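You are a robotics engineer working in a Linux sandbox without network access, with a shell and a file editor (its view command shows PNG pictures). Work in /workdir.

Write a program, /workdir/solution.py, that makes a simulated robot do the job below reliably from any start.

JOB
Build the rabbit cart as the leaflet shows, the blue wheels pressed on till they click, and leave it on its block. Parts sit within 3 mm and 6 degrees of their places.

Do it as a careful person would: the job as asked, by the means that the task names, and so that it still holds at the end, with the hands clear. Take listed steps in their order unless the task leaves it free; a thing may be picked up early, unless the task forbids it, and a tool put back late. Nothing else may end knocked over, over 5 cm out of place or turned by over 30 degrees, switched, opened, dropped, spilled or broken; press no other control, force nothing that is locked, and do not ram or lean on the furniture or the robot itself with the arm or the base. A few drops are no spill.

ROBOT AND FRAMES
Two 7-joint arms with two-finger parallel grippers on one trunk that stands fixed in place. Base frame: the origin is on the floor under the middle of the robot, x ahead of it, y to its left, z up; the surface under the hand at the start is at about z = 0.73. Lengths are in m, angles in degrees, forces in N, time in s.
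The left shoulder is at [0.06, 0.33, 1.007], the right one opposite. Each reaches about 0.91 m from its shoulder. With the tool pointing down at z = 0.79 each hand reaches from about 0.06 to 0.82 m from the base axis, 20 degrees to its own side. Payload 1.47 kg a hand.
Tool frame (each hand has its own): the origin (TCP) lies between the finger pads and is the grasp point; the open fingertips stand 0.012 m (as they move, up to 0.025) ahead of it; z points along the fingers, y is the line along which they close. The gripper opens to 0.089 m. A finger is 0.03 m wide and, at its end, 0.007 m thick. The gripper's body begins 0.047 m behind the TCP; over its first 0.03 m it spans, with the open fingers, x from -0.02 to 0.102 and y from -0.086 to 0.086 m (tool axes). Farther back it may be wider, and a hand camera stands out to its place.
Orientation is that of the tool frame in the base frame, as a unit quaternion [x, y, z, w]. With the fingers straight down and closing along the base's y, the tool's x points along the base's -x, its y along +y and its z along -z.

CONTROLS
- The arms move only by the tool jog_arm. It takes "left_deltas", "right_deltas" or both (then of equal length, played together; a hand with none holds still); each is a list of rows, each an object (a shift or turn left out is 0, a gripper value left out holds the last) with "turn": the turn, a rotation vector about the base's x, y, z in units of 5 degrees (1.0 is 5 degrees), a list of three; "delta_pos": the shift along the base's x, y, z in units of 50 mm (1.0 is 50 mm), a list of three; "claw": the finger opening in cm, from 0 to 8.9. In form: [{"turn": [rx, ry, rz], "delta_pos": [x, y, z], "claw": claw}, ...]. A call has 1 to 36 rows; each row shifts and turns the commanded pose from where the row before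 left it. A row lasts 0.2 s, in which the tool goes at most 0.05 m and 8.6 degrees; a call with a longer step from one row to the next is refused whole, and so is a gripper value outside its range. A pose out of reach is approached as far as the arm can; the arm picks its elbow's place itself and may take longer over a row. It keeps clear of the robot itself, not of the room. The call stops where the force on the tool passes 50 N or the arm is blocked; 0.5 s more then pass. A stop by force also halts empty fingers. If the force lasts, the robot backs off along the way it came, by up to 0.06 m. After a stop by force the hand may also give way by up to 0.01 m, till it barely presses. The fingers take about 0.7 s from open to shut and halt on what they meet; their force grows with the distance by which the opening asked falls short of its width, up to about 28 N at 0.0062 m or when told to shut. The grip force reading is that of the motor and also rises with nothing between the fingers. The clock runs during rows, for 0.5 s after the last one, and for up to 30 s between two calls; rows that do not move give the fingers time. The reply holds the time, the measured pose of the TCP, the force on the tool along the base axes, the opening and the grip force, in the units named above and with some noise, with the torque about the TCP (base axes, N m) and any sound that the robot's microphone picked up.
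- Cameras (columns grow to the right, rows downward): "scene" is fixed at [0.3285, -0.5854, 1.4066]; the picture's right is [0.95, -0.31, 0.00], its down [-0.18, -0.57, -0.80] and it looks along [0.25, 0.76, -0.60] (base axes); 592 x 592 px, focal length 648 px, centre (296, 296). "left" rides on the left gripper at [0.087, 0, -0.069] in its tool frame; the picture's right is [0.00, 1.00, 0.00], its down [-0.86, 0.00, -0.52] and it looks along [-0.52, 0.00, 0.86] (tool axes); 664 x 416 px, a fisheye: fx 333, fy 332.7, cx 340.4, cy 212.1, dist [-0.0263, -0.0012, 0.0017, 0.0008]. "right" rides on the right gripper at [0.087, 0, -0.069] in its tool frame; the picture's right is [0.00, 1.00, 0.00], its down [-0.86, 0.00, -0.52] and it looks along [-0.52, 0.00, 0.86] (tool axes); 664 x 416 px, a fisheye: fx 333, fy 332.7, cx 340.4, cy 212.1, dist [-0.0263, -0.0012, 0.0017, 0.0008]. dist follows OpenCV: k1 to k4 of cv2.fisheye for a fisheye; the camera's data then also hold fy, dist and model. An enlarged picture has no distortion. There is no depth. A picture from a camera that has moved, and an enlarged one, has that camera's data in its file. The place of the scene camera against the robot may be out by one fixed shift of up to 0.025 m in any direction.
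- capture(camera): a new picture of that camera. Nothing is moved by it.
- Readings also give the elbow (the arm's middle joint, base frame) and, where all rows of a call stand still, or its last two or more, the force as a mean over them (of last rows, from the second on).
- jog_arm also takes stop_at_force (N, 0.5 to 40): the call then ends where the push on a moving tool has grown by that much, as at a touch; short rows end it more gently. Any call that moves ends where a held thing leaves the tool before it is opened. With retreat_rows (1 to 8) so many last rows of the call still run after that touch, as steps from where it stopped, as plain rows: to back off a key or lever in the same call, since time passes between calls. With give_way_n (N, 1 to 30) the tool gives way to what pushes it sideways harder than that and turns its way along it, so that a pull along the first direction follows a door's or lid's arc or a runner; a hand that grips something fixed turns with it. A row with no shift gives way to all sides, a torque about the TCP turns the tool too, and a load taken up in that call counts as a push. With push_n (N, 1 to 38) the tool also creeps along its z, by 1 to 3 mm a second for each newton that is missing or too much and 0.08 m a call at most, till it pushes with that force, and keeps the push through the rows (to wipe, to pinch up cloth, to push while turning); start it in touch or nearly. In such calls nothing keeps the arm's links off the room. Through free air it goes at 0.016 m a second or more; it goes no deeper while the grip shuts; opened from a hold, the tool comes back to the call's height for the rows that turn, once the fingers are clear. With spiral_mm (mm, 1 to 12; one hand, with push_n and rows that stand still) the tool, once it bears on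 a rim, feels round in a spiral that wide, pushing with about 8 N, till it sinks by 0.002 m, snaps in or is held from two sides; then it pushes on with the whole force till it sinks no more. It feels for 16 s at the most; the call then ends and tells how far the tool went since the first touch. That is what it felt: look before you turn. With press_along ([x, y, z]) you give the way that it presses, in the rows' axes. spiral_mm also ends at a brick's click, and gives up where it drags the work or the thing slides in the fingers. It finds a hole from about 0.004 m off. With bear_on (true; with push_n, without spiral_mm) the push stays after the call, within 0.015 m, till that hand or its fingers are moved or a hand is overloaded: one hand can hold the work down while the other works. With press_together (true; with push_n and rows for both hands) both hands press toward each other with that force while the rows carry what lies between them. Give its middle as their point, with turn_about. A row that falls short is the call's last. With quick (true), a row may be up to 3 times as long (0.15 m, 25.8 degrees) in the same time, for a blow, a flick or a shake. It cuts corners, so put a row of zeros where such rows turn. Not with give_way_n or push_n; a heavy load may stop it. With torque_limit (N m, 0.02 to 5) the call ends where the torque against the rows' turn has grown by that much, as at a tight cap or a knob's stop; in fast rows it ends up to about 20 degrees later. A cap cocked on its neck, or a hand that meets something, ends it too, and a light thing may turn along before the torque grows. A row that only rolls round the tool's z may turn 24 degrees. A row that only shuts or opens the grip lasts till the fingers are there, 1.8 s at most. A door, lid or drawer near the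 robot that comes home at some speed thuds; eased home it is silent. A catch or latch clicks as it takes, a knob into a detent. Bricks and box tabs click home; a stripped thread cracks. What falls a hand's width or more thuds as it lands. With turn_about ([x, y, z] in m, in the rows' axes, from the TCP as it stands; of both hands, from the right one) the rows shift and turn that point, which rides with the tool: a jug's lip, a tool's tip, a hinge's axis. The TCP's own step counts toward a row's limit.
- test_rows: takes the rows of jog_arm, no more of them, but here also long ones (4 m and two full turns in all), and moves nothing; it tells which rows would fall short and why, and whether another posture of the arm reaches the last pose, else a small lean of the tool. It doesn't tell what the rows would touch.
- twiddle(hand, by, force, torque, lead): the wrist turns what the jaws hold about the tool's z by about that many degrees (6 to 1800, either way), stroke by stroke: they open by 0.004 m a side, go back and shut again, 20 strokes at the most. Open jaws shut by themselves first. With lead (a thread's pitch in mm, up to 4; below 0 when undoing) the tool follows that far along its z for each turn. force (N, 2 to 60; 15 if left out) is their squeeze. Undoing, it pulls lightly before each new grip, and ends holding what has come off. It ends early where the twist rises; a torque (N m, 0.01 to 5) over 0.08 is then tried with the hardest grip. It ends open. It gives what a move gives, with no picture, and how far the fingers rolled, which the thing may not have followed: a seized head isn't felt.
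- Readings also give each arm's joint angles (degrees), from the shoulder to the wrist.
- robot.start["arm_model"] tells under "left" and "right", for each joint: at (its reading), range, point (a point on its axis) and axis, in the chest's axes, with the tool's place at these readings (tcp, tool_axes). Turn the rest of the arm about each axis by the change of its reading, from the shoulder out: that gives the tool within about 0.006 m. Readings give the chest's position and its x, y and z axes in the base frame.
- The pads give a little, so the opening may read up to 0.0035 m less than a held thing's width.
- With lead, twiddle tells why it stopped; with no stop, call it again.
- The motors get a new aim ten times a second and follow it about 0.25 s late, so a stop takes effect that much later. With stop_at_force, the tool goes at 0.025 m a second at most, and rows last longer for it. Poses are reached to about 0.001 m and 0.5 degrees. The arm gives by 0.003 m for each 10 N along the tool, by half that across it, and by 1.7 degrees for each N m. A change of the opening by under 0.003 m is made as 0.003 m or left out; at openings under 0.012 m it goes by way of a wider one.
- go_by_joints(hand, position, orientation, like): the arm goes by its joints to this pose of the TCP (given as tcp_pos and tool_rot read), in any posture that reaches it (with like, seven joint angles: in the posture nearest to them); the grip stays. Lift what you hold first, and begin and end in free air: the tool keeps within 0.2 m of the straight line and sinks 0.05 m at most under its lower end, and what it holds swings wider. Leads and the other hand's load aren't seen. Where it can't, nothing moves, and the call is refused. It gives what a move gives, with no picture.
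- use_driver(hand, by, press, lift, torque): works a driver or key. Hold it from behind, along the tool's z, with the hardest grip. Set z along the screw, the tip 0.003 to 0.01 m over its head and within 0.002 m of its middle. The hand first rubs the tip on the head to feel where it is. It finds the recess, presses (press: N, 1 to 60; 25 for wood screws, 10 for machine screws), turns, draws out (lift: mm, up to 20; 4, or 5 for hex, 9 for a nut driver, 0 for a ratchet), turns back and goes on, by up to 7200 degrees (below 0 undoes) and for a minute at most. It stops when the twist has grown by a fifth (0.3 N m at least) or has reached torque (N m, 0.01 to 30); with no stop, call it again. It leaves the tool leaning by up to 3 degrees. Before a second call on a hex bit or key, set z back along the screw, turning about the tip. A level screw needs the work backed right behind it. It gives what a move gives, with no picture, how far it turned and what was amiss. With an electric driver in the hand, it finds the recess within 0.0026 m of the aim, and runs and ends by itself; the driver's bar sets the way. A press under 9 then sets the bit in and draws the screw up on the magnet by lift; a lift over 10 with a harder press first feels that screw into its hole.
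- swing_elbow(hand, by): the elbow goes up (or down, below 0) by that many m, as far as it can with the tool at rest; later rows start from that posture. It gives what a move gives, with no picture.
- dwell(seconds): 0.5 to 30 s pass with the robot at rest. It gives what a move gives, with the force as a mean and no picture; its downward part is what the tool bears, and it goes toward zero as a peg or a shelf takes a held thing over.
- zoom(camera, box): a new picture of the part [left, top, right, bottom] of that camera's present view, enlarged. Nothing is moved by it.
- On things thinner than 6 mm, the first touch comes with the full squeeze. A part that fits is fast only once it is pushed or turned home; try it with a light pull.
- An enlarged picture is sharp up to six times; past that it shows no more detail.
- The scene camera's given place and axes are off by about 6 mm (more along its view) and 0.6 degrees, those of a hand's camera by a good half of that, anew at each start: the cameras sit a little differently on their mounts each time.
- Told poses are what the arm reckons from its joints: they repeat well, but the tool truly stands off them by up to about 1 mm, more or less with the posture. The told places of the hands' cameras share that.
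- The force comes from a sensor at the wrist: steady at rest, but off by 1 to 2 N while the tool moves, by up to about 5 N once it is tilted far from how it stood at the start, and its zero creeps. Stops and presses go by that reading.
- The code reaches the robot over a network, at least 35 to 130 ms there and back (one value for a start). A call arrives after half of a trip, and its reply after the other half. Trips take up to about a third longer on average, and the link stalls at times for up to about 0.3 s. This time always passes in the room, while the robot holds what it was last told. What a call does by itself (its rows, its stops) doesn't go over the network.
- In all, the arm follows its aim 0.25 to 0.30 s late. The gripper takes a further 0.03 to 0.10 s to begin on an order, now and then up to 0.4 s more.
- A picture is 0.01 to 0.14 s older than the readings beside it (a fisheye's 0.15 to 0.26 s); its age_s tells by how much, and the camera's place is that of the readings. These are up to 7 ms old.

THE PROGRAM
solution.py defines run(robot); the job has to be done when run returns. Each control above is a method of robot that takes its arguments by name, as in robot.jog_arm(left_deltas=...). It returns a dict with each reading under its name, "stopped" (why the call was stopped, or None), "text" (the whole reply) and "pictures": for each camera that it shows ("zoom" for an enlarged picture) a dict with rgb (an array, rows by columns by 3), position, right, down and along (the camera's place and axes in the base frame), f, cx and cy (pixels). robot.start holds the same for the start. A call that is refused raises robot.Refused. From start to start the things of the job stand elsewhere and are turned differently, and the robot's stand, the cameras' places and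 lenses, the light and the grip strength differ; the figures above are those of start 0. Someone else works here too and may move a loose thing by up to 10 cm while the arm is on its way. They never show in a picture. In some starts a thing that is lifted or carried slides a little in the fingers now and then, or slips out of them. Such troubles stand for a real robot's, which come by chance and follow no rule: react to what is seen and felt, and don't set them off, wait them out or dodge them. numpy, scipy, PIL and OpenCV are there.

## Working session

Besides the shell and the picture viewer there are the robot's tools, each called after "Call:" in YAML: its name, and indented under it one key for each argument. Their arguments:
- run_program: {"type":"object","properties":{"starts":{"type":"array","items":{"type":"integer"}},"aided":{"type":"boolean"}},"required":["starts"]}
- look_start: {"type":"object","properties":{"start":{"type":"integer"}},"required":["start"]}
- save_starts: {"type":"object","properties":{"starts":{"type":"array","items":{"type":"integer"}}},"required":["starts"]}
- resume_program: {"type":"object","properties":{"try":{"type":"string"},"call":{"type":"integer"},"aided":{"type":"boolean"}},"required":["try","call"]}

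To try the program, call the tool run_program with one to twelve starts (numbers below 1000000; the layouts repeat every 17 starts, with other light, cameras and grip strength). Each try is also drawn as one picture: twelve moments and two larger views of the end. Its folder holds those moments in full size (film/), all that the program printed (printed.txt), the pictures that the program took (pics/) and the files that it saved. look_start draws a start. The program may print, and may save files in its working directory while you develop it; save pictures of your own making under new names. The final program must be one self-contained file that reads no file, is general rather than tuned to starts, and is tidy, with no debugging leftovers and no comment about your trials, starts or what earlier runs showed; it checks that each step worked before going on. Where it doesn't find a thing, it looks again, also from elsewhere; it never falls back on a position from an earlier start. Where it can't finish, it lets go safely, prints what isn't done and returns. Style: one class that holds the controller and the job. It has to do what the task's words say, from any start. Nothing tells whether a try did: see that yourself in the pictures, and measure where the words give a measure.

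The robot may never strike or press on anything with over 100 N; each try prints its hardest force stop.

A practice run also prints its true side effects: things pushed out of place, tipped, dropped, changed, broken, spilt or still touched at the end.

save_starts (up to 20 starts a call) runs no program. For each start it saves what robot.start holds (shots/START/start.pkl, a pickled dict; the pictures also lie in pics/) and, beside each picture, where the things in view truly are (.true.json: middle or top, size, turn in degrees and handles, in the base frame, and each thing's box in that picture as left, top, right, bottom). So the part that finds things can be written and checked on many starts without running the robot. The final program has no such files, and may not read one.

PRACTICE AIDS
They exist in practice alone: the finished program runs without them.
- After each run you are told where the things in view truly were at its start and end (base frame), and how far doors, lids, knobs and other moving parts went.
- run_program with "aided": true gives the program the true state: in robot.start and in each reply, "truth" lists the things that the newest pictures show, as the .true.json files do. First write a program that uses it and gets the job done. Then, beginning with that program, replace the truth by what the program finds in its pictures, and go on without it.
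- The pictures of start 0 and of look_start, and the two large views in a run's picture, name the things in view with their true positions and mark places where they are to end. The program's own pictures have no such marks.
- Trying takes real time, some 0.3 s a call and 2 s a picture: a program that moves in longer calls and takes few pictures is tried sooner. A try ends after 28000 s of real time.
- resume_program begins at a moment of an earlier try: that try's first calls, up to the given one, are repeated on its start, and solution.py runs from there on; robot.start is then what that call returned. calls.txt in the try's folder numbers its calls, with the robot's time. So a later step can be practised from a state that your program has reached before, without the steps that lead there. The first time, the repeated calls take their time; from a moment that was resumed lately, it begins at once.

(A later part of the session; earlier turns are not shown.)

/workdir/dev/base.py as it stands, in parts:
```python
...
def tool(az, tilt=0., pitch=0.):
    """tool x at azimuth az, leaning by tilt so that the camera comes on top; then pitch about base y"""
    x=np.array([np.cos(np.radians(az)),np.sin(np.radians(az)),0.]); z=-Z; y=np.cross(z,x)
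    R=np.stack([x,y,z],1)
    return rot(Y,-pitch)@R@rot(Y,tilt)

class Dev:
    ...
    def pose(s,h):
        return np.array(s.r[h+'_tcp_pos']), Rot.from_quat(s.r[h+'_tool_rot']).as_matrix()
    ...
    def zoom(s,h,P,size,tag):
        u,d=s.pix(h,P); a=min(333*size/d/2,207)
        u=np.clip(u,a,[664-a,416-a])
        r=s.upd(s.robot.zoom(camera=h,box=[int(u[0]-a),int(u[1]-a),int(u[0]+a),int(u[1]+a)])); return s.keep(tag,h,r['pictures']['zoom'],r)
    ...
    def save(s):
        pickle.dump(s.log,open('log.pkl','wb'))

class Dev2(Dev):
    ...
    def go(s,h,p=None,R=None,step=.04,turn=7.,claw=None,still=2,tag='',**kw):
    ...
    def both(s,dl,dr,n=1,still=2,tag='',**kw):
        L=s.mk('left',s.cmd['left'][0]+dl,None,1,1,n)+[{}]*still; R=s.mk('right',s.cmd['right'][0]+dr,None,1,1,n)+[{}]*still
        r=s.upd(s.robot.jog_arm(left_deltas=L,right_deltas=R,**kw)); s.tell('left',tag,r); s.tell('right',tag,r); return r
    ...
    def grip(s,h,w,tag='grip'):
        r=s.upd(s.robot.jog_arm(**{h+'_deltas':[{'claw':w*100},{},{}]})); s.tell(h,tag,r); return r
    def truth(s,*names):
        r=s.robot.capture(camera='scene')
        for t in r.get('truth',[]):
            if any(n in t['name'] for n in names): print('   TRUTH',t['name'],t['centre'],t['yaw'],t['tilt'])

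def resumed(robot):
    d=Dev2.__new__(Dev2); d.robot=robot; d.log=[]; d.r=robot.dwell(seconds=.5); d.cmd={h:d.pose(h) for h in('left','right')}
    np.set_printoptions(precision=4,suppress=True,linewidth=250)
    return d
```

```bash
cd /workdir
cat > dev/e7.py <<'EOF'
def run(robot):
    d=resumed(robot)
    P=d.cmd['right'][0].copy()+[0,0,-.002]; L=d.cmd['left'][0].copy()
    try:
        d.go('right',P); d.go('right',P+[0,.011,0],step=.002)
        for i in range(3): d.go('right',P+[0,.012+.001*i,0])
        for i in range(22):
            pl,pr=d.pose('left')[0],d.pose('right')[0]
            dl=.7*(L-pl); dr=.7*(P-pr); 
            dl[1]=-.001+.3*(L-pl)[1]; dr[1]=.0015-.3*abs((L-pl)[1])*0
            r=d.both(dl,dr,still=3,tag='press')
            if 'click' in r['text']: print(r['text'][-300:]); break
        d.truth('axle','body','blue')
        d.zoom('right',P+[0,.035,-.008],.07,'bon2')
        d.both(np.zeros(3),np.zeros(3),still=3,tag='rest')
        d.both(np.array([0,.001,0]),np.array([0,-.001,0]),still=3,tag='back')
        d.both(np.array([0,.001,0]),np.array([0,-.001,0]),still=3,tag='back')
    finally:
        d.save()
EOF
cat dev/base.py dev/e7.py > solution.py
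```

```text
(no output)
```

Call:
resume_program:
  try: "runs/007_start0"
  call: 34
  aided: true

```text
start 0: the program ran to its end; ended at 93 s after 33 calls; force stops 0; side effects: cart body is still touched; cart axle is still touched; cart wheel is still touched; picture: runs/009_start0/film.png
truly, at the start (base frame, m): red wheel axle middle [0.51, 0.255, 0.775], turned 90.0 degrees; wooden carrot middle [0.6, -0.19, 0.787], turned -90.0 degrees; red wheel axle middle [0.51, 0.11, 0.775], turned 90.0 degrees; wooden carrot middle [0.675, -0.19, 0.787], turned -90.0 degrees; rabbit driver middle [0.511, -0.145, 0.796], turned -90.0 degrees; blue wheel middle [0.51, -0.011, 0.775], turned -64.0 degrees; blue wheel middle [0.51, -0.076, 0.775], turned -64.0 degrees; cart body middle [0.66, 0.05, 0.798], turned -90.0 degrees; cart board middle [0.615, 0.05, 0.757], turned -90.0 degrees
truly, at the end (base frame, m): red wheel axle middle [0.707, 0.051, 0.781], turned 8.0 degrees; wooden carrot middle [0.6, -0.19, 0.787], turned -90.0 degrees; red wheel axle middle [0.51, 0.11, 0.775], turned 90.0 degrees; wooden carrot middle [0.675, -0.19, 0.787], turned -90.0 degrees; rabbit driver middle [0.511, -0.145, 0.796], turned -90.0 degrees; blue wheel middle [0.707, 0.004, 0.781], turned -45.0 degrees; blue wheel middle [0.51, -0.076, 0.775], turned -64.0 degrees; cart body middle [0.661, 0.05, 0.798], turned -90.0 degrees; cart board middle [0.615, 0.05, 0.757], turned -90.0 degrees; cart leaflet middle [0.926, 0.081, 0.863], turned -94.0 degrees
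79.6 [0.7063 0.1133 0.7894] e [ 3.4 13.5 -1.5] [ 0.7 -0.1  0.3] F [1.3, 13.0, 0.4] w 0.0513 28.0  
press r t 79.6 [ 0.7063 -0.0122  0.7893] e [  6.9 -22.3  -1.1] [-1.2 -0.1 -0.3] F [-2.9, -24.7, 2.1] w 0.0507 27.8  
press l t 81.0 [0.7062 0.1134 0.7895] e [ 3.7 14.4 -1.5] [ 0.8 -0.1  0.3] F [2.8, 13.0, 0.0] w 0.0513 27.8  
press r t 81.0 [ 0.7063 -0.0122  0.7893] e [  7.4 -23.8  -0.9] [-1.2 -0.1 -0.3] F [-2.6, -25.7, 2.2] w 0.0507 27.9  
press l t 82.5 [0.7063 0.1132 0.7894] e [ 4.1 15.1 -1.6] [ 0.9 -0.1  0.2] F [1.3, 14.9, 0.7] w 0.0513 28.1  
press r t 82.5 [ 0.7063 -0.0122  0.7893] e [  7.9 -25.3  -0.8] [-1.3 -0.1 -0.5] F [-2.2, -27.2, 2.2] w 0.0507 27.4  
press l t 83.9 [0.7061 0.1133 0.7896] e [ 4.2 16.  -1.4] [ 0.9 -0.3  0.4] F [2.9, 15.1, -1.0] w 0.0513 27.8  
press r t 83.9 [ 0.7064 -0.0121  0.7893] e [  8.5 -26.7  -0.6] [-1.2 -0.1 -0.3] F [-3.6, -29.8, 4.0] w 0.0507 27.5  
press l t 85.3 [0.7063 0.1132 0.7896] e [ 4.6 16.8 -1.4] [ 0.9 -0.2  0.2] F [1.3, 17.0, 0.7] w 0.0513 28.3  
press r t 85.3 [ 0.7065 -0.0121  0.7894] e [  9.2 -28.2  -0.4] [-1.4 -0.  -0.4] F [-3.4, -31.2, 4.1] w 0.0507 27.4  
press l t 86.7 [0.7062 0.1132 0.7896] e [ 4.9 17.6 -1.3] [ 1.1 -0.2  0.3] F [2.9, 17.2, 0.3] w 0.0513 27.8  
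press r t 86.7 [ 0.7065 -0.0121  0.7894] e [  9.8 -29.7  -0.2] [-1.5 -0.1 -0.4] F [-3.0, -32.0, 4.2] w 0.0507 27.8  
press l t 88.1 [0.7062 0.1132 0.7897] e [ 5.2 18.4 -1.1] [ 1.  -0.3  0.5] F [3.2, 18.0, 0.2] w 0.0513 27.4  
press r t 88.1 [ 0.7065 -0.012   0.7894] e [ 10.4 -31.1   0. ] [-1.6 -0.1 -0.4] F [-2.7, -33.3, 4.3] w 0.0507 27.6  
   TRUTH red wheel axle [0.707, 0.051, 0.781] 12.0 90
   TRUTH red wheel axle [0.51, 0.11, 0.775] 90.0 90
   TRUTH blue wheel [0.707, 0.004, 0.781] -57.0 89
   TRUTH blue wheel [0.51, -0.076, 0.775] -64.0 90
   TRUTH cart body [0.661, 0.05, 0.798] -90.0 0
rest l t 90.2 [0.7062 0.1132 0.7897] e [ 5.2 18.4 -1.1] [ 1.  -0.3  0.5] F [2.9, 18.2, 0.3] w 0.0513 28.2  
rest r t 90.2 [ 0.7065 -0.012   0.7894] e [ 10.4 -31.1   0. ] [-1.6 -0.1 -0.4] F [-2.6, -33.0, 4.4] w 0.0507 28.3  
back l t 91.7 [0.7062 0.1132 0.7897] e [ 5.2 17.4 -1.1] [ 1.1 -0.2  0.3] F [2.9, 17.0, 0.2] w 0.0513 28.0  
back r t 91.7 [ 0.7064 -0.0121  0.7895] e [ 10.3 -30.2   0.1] [-1.5 -0.2 -0.4] F [-1.2, -32.0, 3.9] w 0.0507 27.7  
back l t 93.1 [0.7062 0.1132 0.7896] e [ 5.2 16.4 -1.2] [ 1.1 -0.2  0.3] F [2.7, 16.1, 0.3] w 0.0513 27.9  
back r t 93.1 [ 0.7063 -0.0121  0.7895] e [ 10.2 -29.2   0.1] [-1.5 -0.2 -0.6] F [0.5, -30.1, 3.3] w 0.0507 27.6
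```

```bash
cd /workdir; R=$(ls -d runs/* | tail -1); echo $R; cut -c1-200 $R/printed.txt | sed 's/  */ /g' | head -40
```

```text
runs/009_start0
 r t 51.2 [ 0.7056 -0.0281 0.7891] e [ 0. -0.2 0. ] [0. 0. 0.] F [-1.5, 0.0, 0.2] w 0.0507 27.6 
 r t 53.4 [ 0.7055 -0.0171 0.7888] e [-0.1 -0.2 -0.3] [0. 0. 0.] F [-1.3, -0.2, 0.0] w 0.0507 27.3 
 r t 54.6 [ 0.7056 -0.0163 0.7884] e [ 0. -0.4 -0.7] [0. 0. 0.] F [-1.6, -0.6, 0.3] w 0.0507 28.0 
 r t 55.8 [ 0.7058 -0.0154 0.7886] e [ 0.2 -0.5 -0.5] [0. 0. 0.] F [-1.6, -0.4, 0.3] w 0.0507 28.1 
 r t 57.0 [ 0.7053 -0.0141 0.7887] e [-0.3 -0.2 -0.4] [0. 0. 0.] F [-1.1, -0.2, 0.1] w 0.0507 27.5 
press l t 58.4 [0.7056 0.1133 0.7895] e [-0.3 0.4 0.1] [ 0.2 0. -0. ] F [2.8, -1.6, -0.3] w 0.0513 27.9 
press r t 58.4 [ 0.7056 -0.0136 0.7888] e [-0.2 -1.2 -0.6] [0. 0. 0.] F [-1.6, -1.5, 0.2] w 0.0507 27.4 
press l t 59.9 [0.7064 0.1133 0.7894] e [ 0.4 1.3 -0. ] [ 0.2 -0. -0.1] F [2.5, -0.4, -0.1] w 0.0513 27.8 
press r t 59.9 [ 0.7065 -0.013 0.7887] e [ 0.7 -2.1 -0.9] [-0.2 0.1 0.2] F [-1.3, -3.4, 0.3] w 0.0507 28.2 
press l t 61.3 [0.706 0.1132 0.7894] e [ 0.4 2. -0.1] [ 0.2 0. -0. ] F [2.3, 0.4, -0.1] w 0.0513 27.9 
press r t 61.3 [ 0.7063 -0.0129 0.7889] e [ 1.1 -3.5 -1. ] [-0.3 0. 0.1] F [-1.3, -4.7, -0.5] w 0.0507 28.0 
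press l t 62.7 [0.7056 0.1134 0.7895] e [ 0.2 3.1 -0.1] [ 0.2 0. -0. ] F [2.3, 1.3, 0.1] w 0.0513 27.6 
press r t 62.7 [ 0.7061 -0.0129 0.789 ] e [ 1.4 -5. -1. ] [-0.4 -0.1 -0. ] F [-0.7, -5.9, -0.7] w 0.0507 27.7 
press l t 64.1 [0.7061 0.1133 0.7895] e [ 0.5 3.8 -0.1] [ 0.2 0. -0. ] F [1.7, 3.0, 0.4] w 0.0513 27.7 
press r t 64.1 [ 0.7064 -0.0129 0.7889] e [ 2.1 -6.5 -1.2] [-0.4 -0.1 -0. ] F [-0.9, -7.0, -0.5] w 0.0507 27.5 
press l t 65.5 [0.7058 0.1134 0.7895] e [ 0.4 4.8 -0.1] [ 0.3 -0.1 0. ] F [2.1, 3.6, 0.5] w 0.0513 27.5 
press r t 65.5 [ 0.7062 -0.0129 0.789 ] e [ 2.4 -8. -1.2] [-0.4 -0.2 -0.2] F [-0.1, -8.2, -0.5] w 0.0507 27.8 
press l t 66.9 [0.7066 0.1133 0.7893] e [ 1.2 5.6 -0.3] [ 0.3 -0.1 0. ] F [1.0, 5.2, 0.7] w 0.0513 28.5 
press r t 66.9 [ 0.7067 -0.0126 0.7889] e [ 3.3 -9.2 -1.4] [-0.4 -0. -0.1] F [-1.0, -10.2, -0.2] w 0.0507 27.0 
press l t 68.3 [0.7061 0.1133 0.7893] e [ 1.3 6.4 -0.4] [ 0.3 -0.1 0. ] F [1.7, 5.7, 0.7] w 0.0513 27.8 
press r t 68.3 [ 0.7062 -0.0125 0.789 ] e [ 3.6 -10.6 -1.4] [-0.5 -0.1 -0.2] F [-0.9, -12.0, 0.0] w 0.0507 27.5 
press l t 69.7 [0.7063 0.1133 0.7892] e [ 1.7 7.3 -0.7] [ 0.4 0. -0. ] F [1.1, 7.1, 0.9] w 0.0513 28.3 
press r t 69.7 [ 0.7063 -0.0125 0.789 ] e [ 4.1 -12.1 -1.5] [-0.6 -0. -0.1] F [-1.4, -13.3, 0.2] w 0.0507 28.0 
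press l t 71.2 [0.7063 0.1132 0.7892] e [ 2. 8. -0.9] [ 0.4 -0.1 0. ] F [1.3, 8.1, -0.1] w 0.0513 27.6 
press r t 71.2 [ 0.7063 -0.0125 0.789 ] e [ 4.6 -13.6 -1.6] [-0.7 -0.1 -0.1] F [-1.1, -14.6, 0.4] w 0.0507 27.7 
press l t 72.6 [0.7059 0.1137 0.7893] e [ 2. 9.3 -1. ] [ 0.4 -0. 0.2] F [2.7, 8.1, -0.5] w 0.0513 27.9 
press r t 72.6 [ 0.7062 -0.0125 0.7891] e [ 5. -15.1 -1.5] [-0.7 -0.1 -0.1] F [-0.7, -15.6, 0.5] w 0.0507 27.8 
press l t 74.0 [0.7061 0.1135 0.7893] e [ 2.3 10.1 -1.1] [0.5 0. 0.1] F [1.7, 9.7, 0.1] w 0.0513 27.8 
press r t 74.0 [ 0.7061 -0.0123 0.7892] e [ 5.3 -16.4 -1.4] [-0.9 -0.1 -0.2] F [-1.5, -18.4, 0.7] w 0.0507 28.0 
press l t 75.4 [0.7061 0.1134 0.7893] e [ 2.5 10.9 -1.2] [0.5 0. 0.1] F [1.7, 9.6, 0.0] w 0.0513 28.0 
press r t 75.4 [ 0.706 -0.0123 0.7892] e [ 5.6 -17.9 -1.4] [-0.9 -0.1 -0.3] F [-1.1, -19.5, 1.1] w 0.0507 27.9 
press l t 76.8 [0.7062 0.1134 0.7893] e [ 2.8 11.8 -1.4] [ 0.6 -0. 0.2] F [1.2, 11.0, 0.2] w 0.0513 28.0 
press r t 76.8 [ 0.7061 -0.0123 0.7892] e [ 6. -19.4 -1.3] [-0.9 -0. -0.2] F [-2.7, -20.9, 1.6] w 0.0507 28.2 
press l t 78.2 [0.7062 0.1134 0.7894] e [ 3.1 12.7 -1.4] [ 0.6 -0. 0.2] F [1.4, 12.1, 0.4] w 0.0513 28.1 
press r t 78.2 [ 0.7062 -0.0122 0.7892] e [ 6.4 -20.8 -1.2] [-1. -0.1 -0.2] F [-3.2, -23.2, 2.1] w 0.0507 27.8 
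press l t 79.6 [0.7063 0.1133 0.7894] e [ 3.4 13.5 -1.5] [ 0.7 -0.1 0.3] F [1.3, 13.0, 0.4] w 0.0513 28.0 
press r t 79.6 [ 0.7063 -0.0122 0.7893] e [ 6.9 -22.3 -1.1] [-1.2 -0.1 -0.3] F [-2.9, -24.7, 2.1] w 0.0507 27.8 
press l t 81.0 [0.7062 0.1134 0.7895] e [ 3.7 14.4 -1.5] [ 0.8 -0.1 0.3] F [2.8, 13.0, 0.0] w 0.0513 27.8 
press r t 81.0 [ 0.7063 -0.0122 0.7893] e [ 7.4 -23.8 -0.9] [-1.2 -0.1 -0.3] F [-2.6, -25.7, 2.2] w 0.0507 27.9 
press l t 82.5 [0.7063 0.1132 0.7894] e [ 4.1 15.1 -1.6] [ 0.9 -0.1 0.2] F [1.3, 14.9, 0.7] w 0.0513 28.1 
```

View /workdir/runs/009_start0/v_bon2.png

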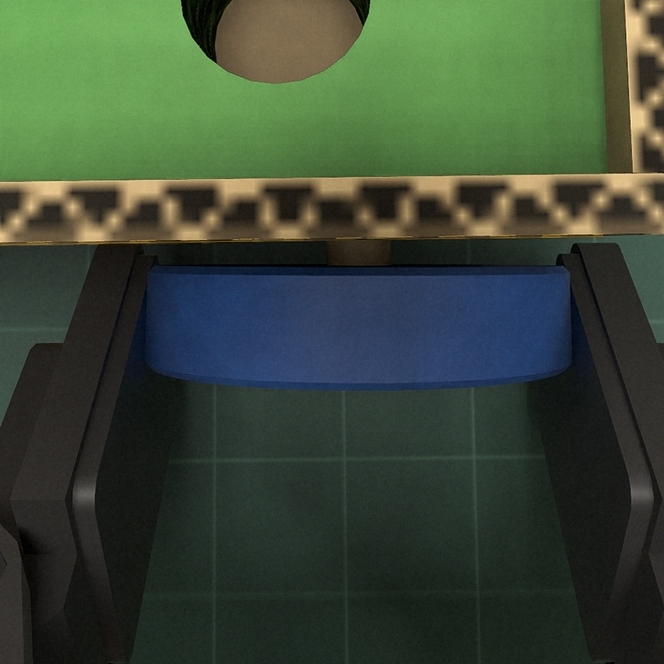

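```bash
cd /workdir; grep -c . runs/009_start0/printed.txt; grep -i -E "sound|click|hear" runs/009_start0/printed.txt | head; sed -n 35,45p runs/009_start0/calls.txt; ls runs/009_start0
```

```text
60
35 50.0 s dwell
36 51.2 s jog_arm
37 53.4 s jog_arm
38 54.6 s jog_arm
39 55.8 s jog_arm
40 57.0 s jog_arm
41 58.4 s jog_arm
42 59.9 s jog_arm
43 61.3 s jog_arm
44 62.7 s jog_arm
45 64.1 s jog_arm
calls.txt
film
film.png
log.pkl
pics
printed.txt
solution.py
v_bon2.png
```

```bash
cd /workdir; cat > dev/e8.py <<'EOF'
def run(robot):
    d=resumed(robot)
    try:
        B=np.array([.66,.05,0]); T=40
        RL=tool(-90,T); RR=tool(90,T); g=np.array([.0093,0,.0178])
        W=B+[-.15,-.061,.7755]; P=W-RR@g
        d.go('right',P+[0,0,.13],RR,claw=.064)
        d.go('right',P+[0,0,.04]); 
        d.go('right',P,step=.015,stop_at_force=6); d.grip('right',0)
        d.go('right',P+[0,0,.08],step=.02)
        W=B+[.0455,-.0375-.012-.006-.006,.7805]; P=W-RR@g; L=d.cmd['left'][0].copy()
        d.go('right',P+[0,-.02,.08]); d.go('right',P+[0,-.02,0],step=.02); d.go('right',P,step=.01); d.zoom('right',W+[0,.01,0],.07,'bfront')
        d.go('right',P+[0,.013,0],step=.002)
        for i in range(22):
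            pl,pr=d.pose('left')[0],d.pose('right')[0]
            dl=.7*(L-pl); dr=.7*(P-pr); 
            dl[1]=-.0015+.5*(L-pl)[1]; dr[1]=.0015+.5*(L-pl)[1]
            r=d.both(dl,dr,still=2,tag='press')
            if 'click' in r['text'] or abs(r['right_force'][1])>36: print(r['text'][-300:]); break
        d.truth('axle','body','blue')
        d.zoom('right',P+[0,.035,-.008],.07,'bon2')
        for i in range(8): d.both(np.array([0,.004,0]),np.array([0,-.004,0]),still=3,tag='back')
        d.truth('axle','body','blue')
    finally:
        d.save()
EOF
cat dev/base.py dev/e8.py > solution.py
```

```text
(no output)
```

Call:
resume_program:
  try: "runs/006_start0"
  call: 21
  aided: true

```text
start 0: the program ran to its end; ended at 90 s after 44 calls; force stops 0; side effects: cart body is still touched; cart axle is still touched; cart wheel is still touched; picture: runs/010_start0/film.png
truly, at the start (base frame, m): red wheel axle middle [0.51, 0.255, 0.775], turned 90.0 degrees; wooden carrot middle [0.6, -0.19, 0.787], turned -90.0 degrees; red wheel axle middle [0.51, 0.11, 0.775], turned 90.0 degrees; wooden carrot middle [0.675, -0.19, 0.787], turned -90.0 degrees; rabbit driver middle [0.511, -0.145, 0.796], turned -90.0 degrees; blue wheel middle [0.51, -0.011, 0.775], turned -64.0 degrees; blue wheel middle [0.51, -0.076, 0.775], turned -64.0 degrees; cart body middle [0.66, 0.05, 0.798], turned -90.0 degrees; cart board middle [0.615, 0.05, 0.757], turned -90.0 degrees
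truly, at the end (base frame, m): red wheel axle middle [0.696, 0.052, 0.782], turned 52.0 degrees; wooden carrot middle [0.6, -0.19, 0.787], turned -90.0 degrees; red wheel axle middle [0.51, 0.11, 0.775], turned 90.0 degrees; wooden carrot middle [0.675, -0.19, 0.787], turned -90.0 degrees; rabbit driver middle [0.511, -0.145, 0.796], turned -90.0 degrees; blue wheel middle [0.696, 0.006, 0.781], turned 120.0 degrees; blue wheel middle [0.51, -0.076, 0.775], turned -64.0 degrees; cart body middle [0.651, 0.051, 0.799], turned -91.0 degrees; cart board middle [0.615, 0.05, 0.757], turned -90.0 degrees; cart leaflet middle [0.926, 0.081, 0.863], turned -94.0 degrees
7 [0.7064 0.1133 0.7902] e [ 8.5 29.  -0.1] [ 1.4 -0.2  0.3] F [0.3, 30.4, 2.9] w 0.0513 27.7  
press r t 77.7 [ 0.706  -0.0128  0.7882] e [ 10.8 -32.3  -0.7] [-2.  -0.  -0.6] F [-1.4, -35.1, 3.7] w 0.0507 28.4  
   TRUTH red wheel axle [0.706, 0.051, 0.781] 49.0 91
   TRUTH red wheel axle [0.51, 0.11, 0.775] 90.0 90
   TRUTH blue wheel [0.706, 0.005, 0.78] 105.0 91
   TRUTH blue wheel [0.51, -0.076, 0.775] -64.0 90
   TRUTH cart body [0.661, 0.05, 0.798] -90.0 0
back l t 79.7 [0.7056 0.1134 0.7902] e [ 7.7 25.1 -0.1] [ 1.4 -0.2  0.3] F [1.5, 25.6, 1.8] w 0.0513 27.7  
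back r t 79.7 [ 0.7052 -0.0126  0.7883] e [ 10.  -28.1  -0.6] [-1.8 -0.2 -0.6] F [0.5, -29.8, 3.1] w 0.0507 28.1  
back l t 81.2 [0.7042 0.1132 0.7902] e [ 6.3 20.9 -0.1] [ 1.4 -0.3  0.2] F [1.3, 21.1, 1.2] w 0.0513 28.1  
back r t 81.2 [ 0.7034 -0.0126  0.7883] e [  8.2 -24.1  -0.6] [-1.7 -0.1 -0.6] F [1.0, -25.3, 2.4] w 0.0507 28.3  
back l t 82.6 [0.7028 0.1133 0.79  ] e [ 4.9 17.  -0.3] [ 1.2 -0.2  0.3] F [1.4, 17.2, 0.9] w 0.0513 27.8  
back r t 82.6 [ 0.7024 -0.0125  0.788 ] e [  7.2 -20.   -0.9] [-1.4 -0.1 -0.5] F [0.6, -21.5, 1.8] w 0.0507 27.8  
back l t 84.0 [0.7017 0.1133 0.7899] e [ 3.8 13.  -0.4] [ 0.9 -0.2  0.2] F [1.1, 12.5, 0.6] w 0.0513 28.0  
back r t 84.0 [ 0.701  -0.0126  0.7882] e [  5.8 -16.1  -0.7] [-1.4 -0.1 -0.5] F [1.2, -17.5, 1.1] w 0.0507 27.8  
back l t 85.4 [0.6997 0.1133 0.7897] e [ 1.8  9.  -0.6] [ 0.7 -0.2 -0. ] F [0.5, 8.4, 0.4] w 0.0513 27.8  
back r t 85.4 [ 0.699  -0.013   0.7881] e [  3.8 -12.5  -0.8] [-1.2  0.  -0.6] F [0.9, -13.2, -0.6] w 0.0507 27.4  
back l t 86.8 [0.6992 0.1133 0.7896] e [ 1.3  5.  -0.7] [ 0.6 -0.1 -0. ] F [0.5, 4.7, 0.1] w 0.0513 28.1  
back r t 86.8 [ 0.6982 -0.0129  0.7883] e [ 3.  -8.4 -0.6] [-1.   0.  -0.6] F [0.3, -9.1, -0.8] w 0.0507 27.3  
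back l t 88.2 [0.6976 0.1135 0.7898] e [-0.3  1.2 -0.5] [ 0.4 -0.1 -0.2] F [0.6, 0.6, -0.1] w 0.0513 27.7  
back r t 88.2 [ 0.6966 -0.0129  0.7881] e [ 1.4 -4.4 -0.8] [-0.7  0.1 -0.5] F [0.0, -5.7, -0.5] w 0.0507 27.5  
back l t 89.7 [0.6962 0.1134 0.7902] e [-1.7 -2.9 -0.1] [-0.  -0.1 -0.2] F [0.5, -5.5, -0.2] w 0.0513 27.3  
back r t 89.7 [ 0.6954 -0.0128  0.7888] e [ 0.2 -0.3 -0.1] [-0.4  0.2 -0.3] F [1.1, -1.2, -1.0] w 0.0507 27.5  
   TRUTH red wheel axle [0.696, 0.052, 0.782] 52.0 91
   TRUTH red wheel axle [0.51, 0.11, 0.775] 90.0 90
   TRUTH blue wheel [0.696, 0.006, 0.781] 120.0 91
   TRUTH blue wheel [0.51, -0.076, 0.775] -64.0 90
   TRUTH cart body [0.651, 0.051, 0.799] -91.0 1
```

```bash
cd /workdir; R=$(ls -d runs/* | tail -1); echo $R; cut -c1-200 $R/printed.txt | sed 's/  */ /g' | sed -n 9,62p | sed 's/ w 0.05[0-9]* [0-9.]*//'
```

```text
runs/010_start0
 r t 50.9 [ 0.7057 -0.0165 0.7889] e [0.2 0.6 0.7] [-0.2 0.2 -0.1] F [-1.4, -0.2, 0.1] 
press l t 52.1 [0.7052 0.1133 0.7893] e [-0.5 1.1 -0.8] [ 0.2 -0. -0.1] F [2.5, -1.8, -0.9] 
press r t 52.1 [ 0.7051 -0.0154 0.7878] e [-0.3 0.2 0.2] [-0.2 0.2 -0.1] F [-1.2, -0.9, 0.6] 
press l t 53.4 [0.7061 0.1133 0.79 ] e [ 0. 2.4 -0.5] [ 0.3 -0.1 -0. ] F [2.2, 0.4, -1.3] 
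press r t 53.4 [ 0.7062 -0.0147 0.7885] e [ 0.6 -0.8 0.6] [-0.1 0.2 -0.2] F [-1.1, -2.9, 0.1] 
press l t 54.6 [0.7066 0.1133 0.7898] e [ 0.8 3.7 -0.7] [ 0.2 -0. -0.1] F [1.8, 2.1, -0.4] 
press r t 54.6 [ 0.7065 -0.0146 0.7884] e [ 1.3 -2.4 0.8] [-0.1 0.1 -0.2] F [-0.5, -4.7, 0.1] 
press l t 55.8 [0.7063 0.1134 0.79 ] e [ 1.2 5.1 -0.5] [0.3 0. 0.1] F [2.0, 3.3, -1.0] 
press r t 55.8 [ 0.7065 -0.0145 0.7885] e [ 2. -4. 1.] [-0.1 0.1 -0.2] F [-1.0, -6.1, 0.5] 
press l t 57.0 [0.7058 0.1134 0.7896] e [ 1.1 6.4 -0.9] [0.3 0. 0.1] F [1.7, 4.2, -0.6] 
press r t 57.0 [ 0.706 -0.0145 0.7877] e [ 2.2 -5.7 0.5] [-0.3 0.1 -0.3] F [-0.9, -7.6, 0.4] 
press l t 58.2 [0.7062 0.1133 0.7898] e [ 1.6 7.7 -0.9] [ 0.4 -0.1 0. ] F [1.5, 6.3, -0.8] 
press r t 58.2 [ 0.7062 -0.0146 0.7876] e [ 2.8 -7.4 0. ] [-0.4 0.1 -0.4] F [-0.1, -8.9, 0.8] 
press l t 59.4 [0.7065 0.1133 0.7895] e [ 2.2 9. -1.2] [ 0.4 -0.1 0. ] F [0.8, 7.8, -0.5] 
press r t 59.4 [ 0.7062 -0.0144 0.7878] e [ 3.3 -8.9 -0.2] [-0.7 0. -0.5] F [-0.1, -10.8, 0.2] 
press l t 60.6 [0.7058 0.1133 0.7895] e [ 2.1 10.3 -1.5] [ 0.5 -0.1 0.1] F [1.4, 9.1, -0.5] 
press r t 60.6 [ 0.7059 -0.0142 0.7877] e [ 3.5 -10.4 -0.5] [-0.7 0. -0.5] F [-0.1, -12.0, 0.1] 
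press l t 61.9 [0.7061 0.1133 0.7896] e [ 2.4 11.6 -1.7] [ 0.7 -0.1 0.1] F [1.0, 10.6, -0.4] 
press r t 61.9 [ 0.7061 -0.0141 0.7877] e [ 4. -12. -0.8] [-0.9 0. -0.6] F [0.3, -13.5, 0.4] 
press l t 63.1 [0.7063 0.1134 0.7896] e [ 2.9 13. -1.9] [ 0.7 -0.1 0.3] F [0.6, 11.9, 0.0] 
press r t 63.1 [ 0.7063 -0.0139 0.7881] e [ 4.6 -13.5 -0.7] [-1. -0.1 -0.8] F [0.6, -15.2, -0.2] 
press l t 64.3 [0.7062 0.1133 0.7899] e [ 3.2 14.2 -1.8] [ 0.9 -0.1 0.2] F [0.4, 13.8, -0.7] 
press r t 64.3 [ 0.7061 -0.0139 0.7881] e [ 4.9 -15.2 -0.8] [-1. -0.1 -0.8] F [0.8, -16.4, -0.1] 
press l t 65.5 [0.7063 0.1134 0.7898] e [ 3.7 15.6 -1.9] [ 0.8 -0.2 0.3] F [0.6, 15.0, -0.1] 
press r t 65.5 [ 0.7063 -0.0137 0.7882] e [ 5.6 -16.7 -0.7] [-1.2 -0. -0.9] F [0.7, -18.6, 0.1] 
press l t 66.7 [0.7063 0.1133 0.79 ] e [ 4.1 16.9 -1.8] [ 1. -0.2 0.4] F [0.4, 16.8, -0.5] 
press r t 66.7 [ 0.7063 -0.0137 0.7882] e [ 6.1 -18.3 -0.7] [-1.2 -0. -0.9] F [0.6, -20.1, 0.2] 
press l t 67.9 [0.7063 0.1132 0.7898] e [ 4.5 18.1 -1.9] [ 1.1 -0.2 0.3] F [0.3, 18.0, 0.2] 
press r t 67.9 [ 0.7062 -0.0137 0.7883] e [ 6.6 -20. -0.6] [-1.3 -0.1 -1. ] F [1.0, -21.0, 0.4] 
press l t 69.2 [0.7066 0.1136 0.7902] e [ 5.2 19.7 -1.6] [ 1.2 -0.2 0.5] F [0.6, 19.2, -0.4] 
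press r t 69.2 [ 0.7067 -0.0134 0.788 ] e [ 7.6 -21.5 -0.8] [-1.3 -0.1 -1. ] F [0.3, -23.4, 1.8] 
press l t 70.4 [0.7066 0.1135 0.7901] e [ 5.9 21.1 -1.5] [ 1.2 -0.2 0.5] F [0.2, 20.9, 0.6] 
press r t 70.4 [ 0.7066 -0.0134 0.7881] e [ 8.3 -23. -0.8] [-1.4 -0.2 -1. ] F [1.0, -23.9, 1.8] 
press l t 71.6 [0.7064 0.1136 0.7902] e [ 6.3 22.6 -1.2] [ 1.3 -0.2 0.6] F [1.1, 22.3, 0.5] 
press r t 71.6 [ 0.7066 -0.0133 0.7881] e [ 9.1 -24.5 -0.8] [-1.4 -0.1 -1. ] F [0.1, -26.2, 2.5] 
press l t 72.8 [0.7065 0.1135 0.7902] e [ 6.9 24. -1. ] [ 1.3 -0.3 0.4] F [0.0, 24.1, 0.9] 
press r t 72.8 [ 0.7063 -0.0133 0.7881] e [ 9.5 -26.1 -0.9] [-1.6 -0. -1.1] F [0.2, -27.5, 2.6] 
press l t 74.0 [0.7061 0.1134 0.7902] e [ 7.1 25.2 -0.8] [ 1.4 -0.3 0.6] F [0.9, 25.4, 0.7] 
press r t 74.0 [ 0.7061 -0.0133 0.7882] e [ 9.9 -27.7 -0.8] [-1.6 -0.1 -1. ] F [0.8, -28.7, 2.6] 
press l t 75.2 [0.7063 0.1132 0.7903] e [ 7.5 26.4 -0.5] [ 1.4 -0.3 0.2] F [1.3, 26.9, 1.0] {'heard': 'snap'}
press r t 75.2 [ 0.7059 -0.0128 0.7882] e [ 10.1 -28.8 -0.8] [-1.7 -0.1 -0.6] F [0.5, -30.8, 2.8] {'heard': 'snap'}
press l t 76.5 [0.7064 0.1132 0.7902] e [ 8.1 27.6 -0.3] [ 1.4 -0.2 0.3] F [0.4, 28.5, 2.5] 
press r t 76.5 [ 0.7059 -0.0128 0.7882] e [ 10.4 -30.6 -0.7] [-1.8 -0.1 -0.5] F [-0.6, -32.6, 3.2] 
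press l t 77.7 [0.7064 0.1133 0.7902] e [ 8.5 29. -0.1] [ 1.4 -0.2 0.3] F [0.3, 30.4, 2.9] 
press r t 77.7 [ 0.706 -0.0128 0.7882] e [ 10.8 -32.3 -0.7] [-2. -0. -0.6] F [-1.4, -35.1, 3.7] 
 TRUTH red wheel axle [0.706, 0.051, 0.781] 49.0 91
 TRUTH red wheel axle [0.51, 0.11, 0.775] 90.0 90
 TRUTH blue wheel [0.706, 0.005, 0.78] 105.0 91
 TRUTH blue wheel [0.51, -0.076, 0.775] -64.0 90
 TRUTH cart body [0.661, 0.05, 0.798] -90.0 0
back l t 79.7 [0.7056 0.1134 0.7902] e [ 7.7 25.1 -0.1] [ 1.4 -0.2 0.3] F [1.5, 25.6, 1.8] 
back r t 79.7 [ 0.7052 -0.0126 0.7883] e [ 10. -28.1 -0.6] [-1.8 -0.2 -0.6] F [0.5, -29.8, 3.1] 
back l t 81.2 [0.7042 0.1132 0.7902] e [ 6.3 20.9 -0.1] [ 1.4 -0.3 0.2] F [1.3, 21.1, 1.2] 
back r t 81.2 [ 0.7034 -0.0126 0.7883] e [ 8.2 -24.1 -0.6] [-1.7 -0.1 -0.6] F [1.0, -25.3, 2.4] 
```

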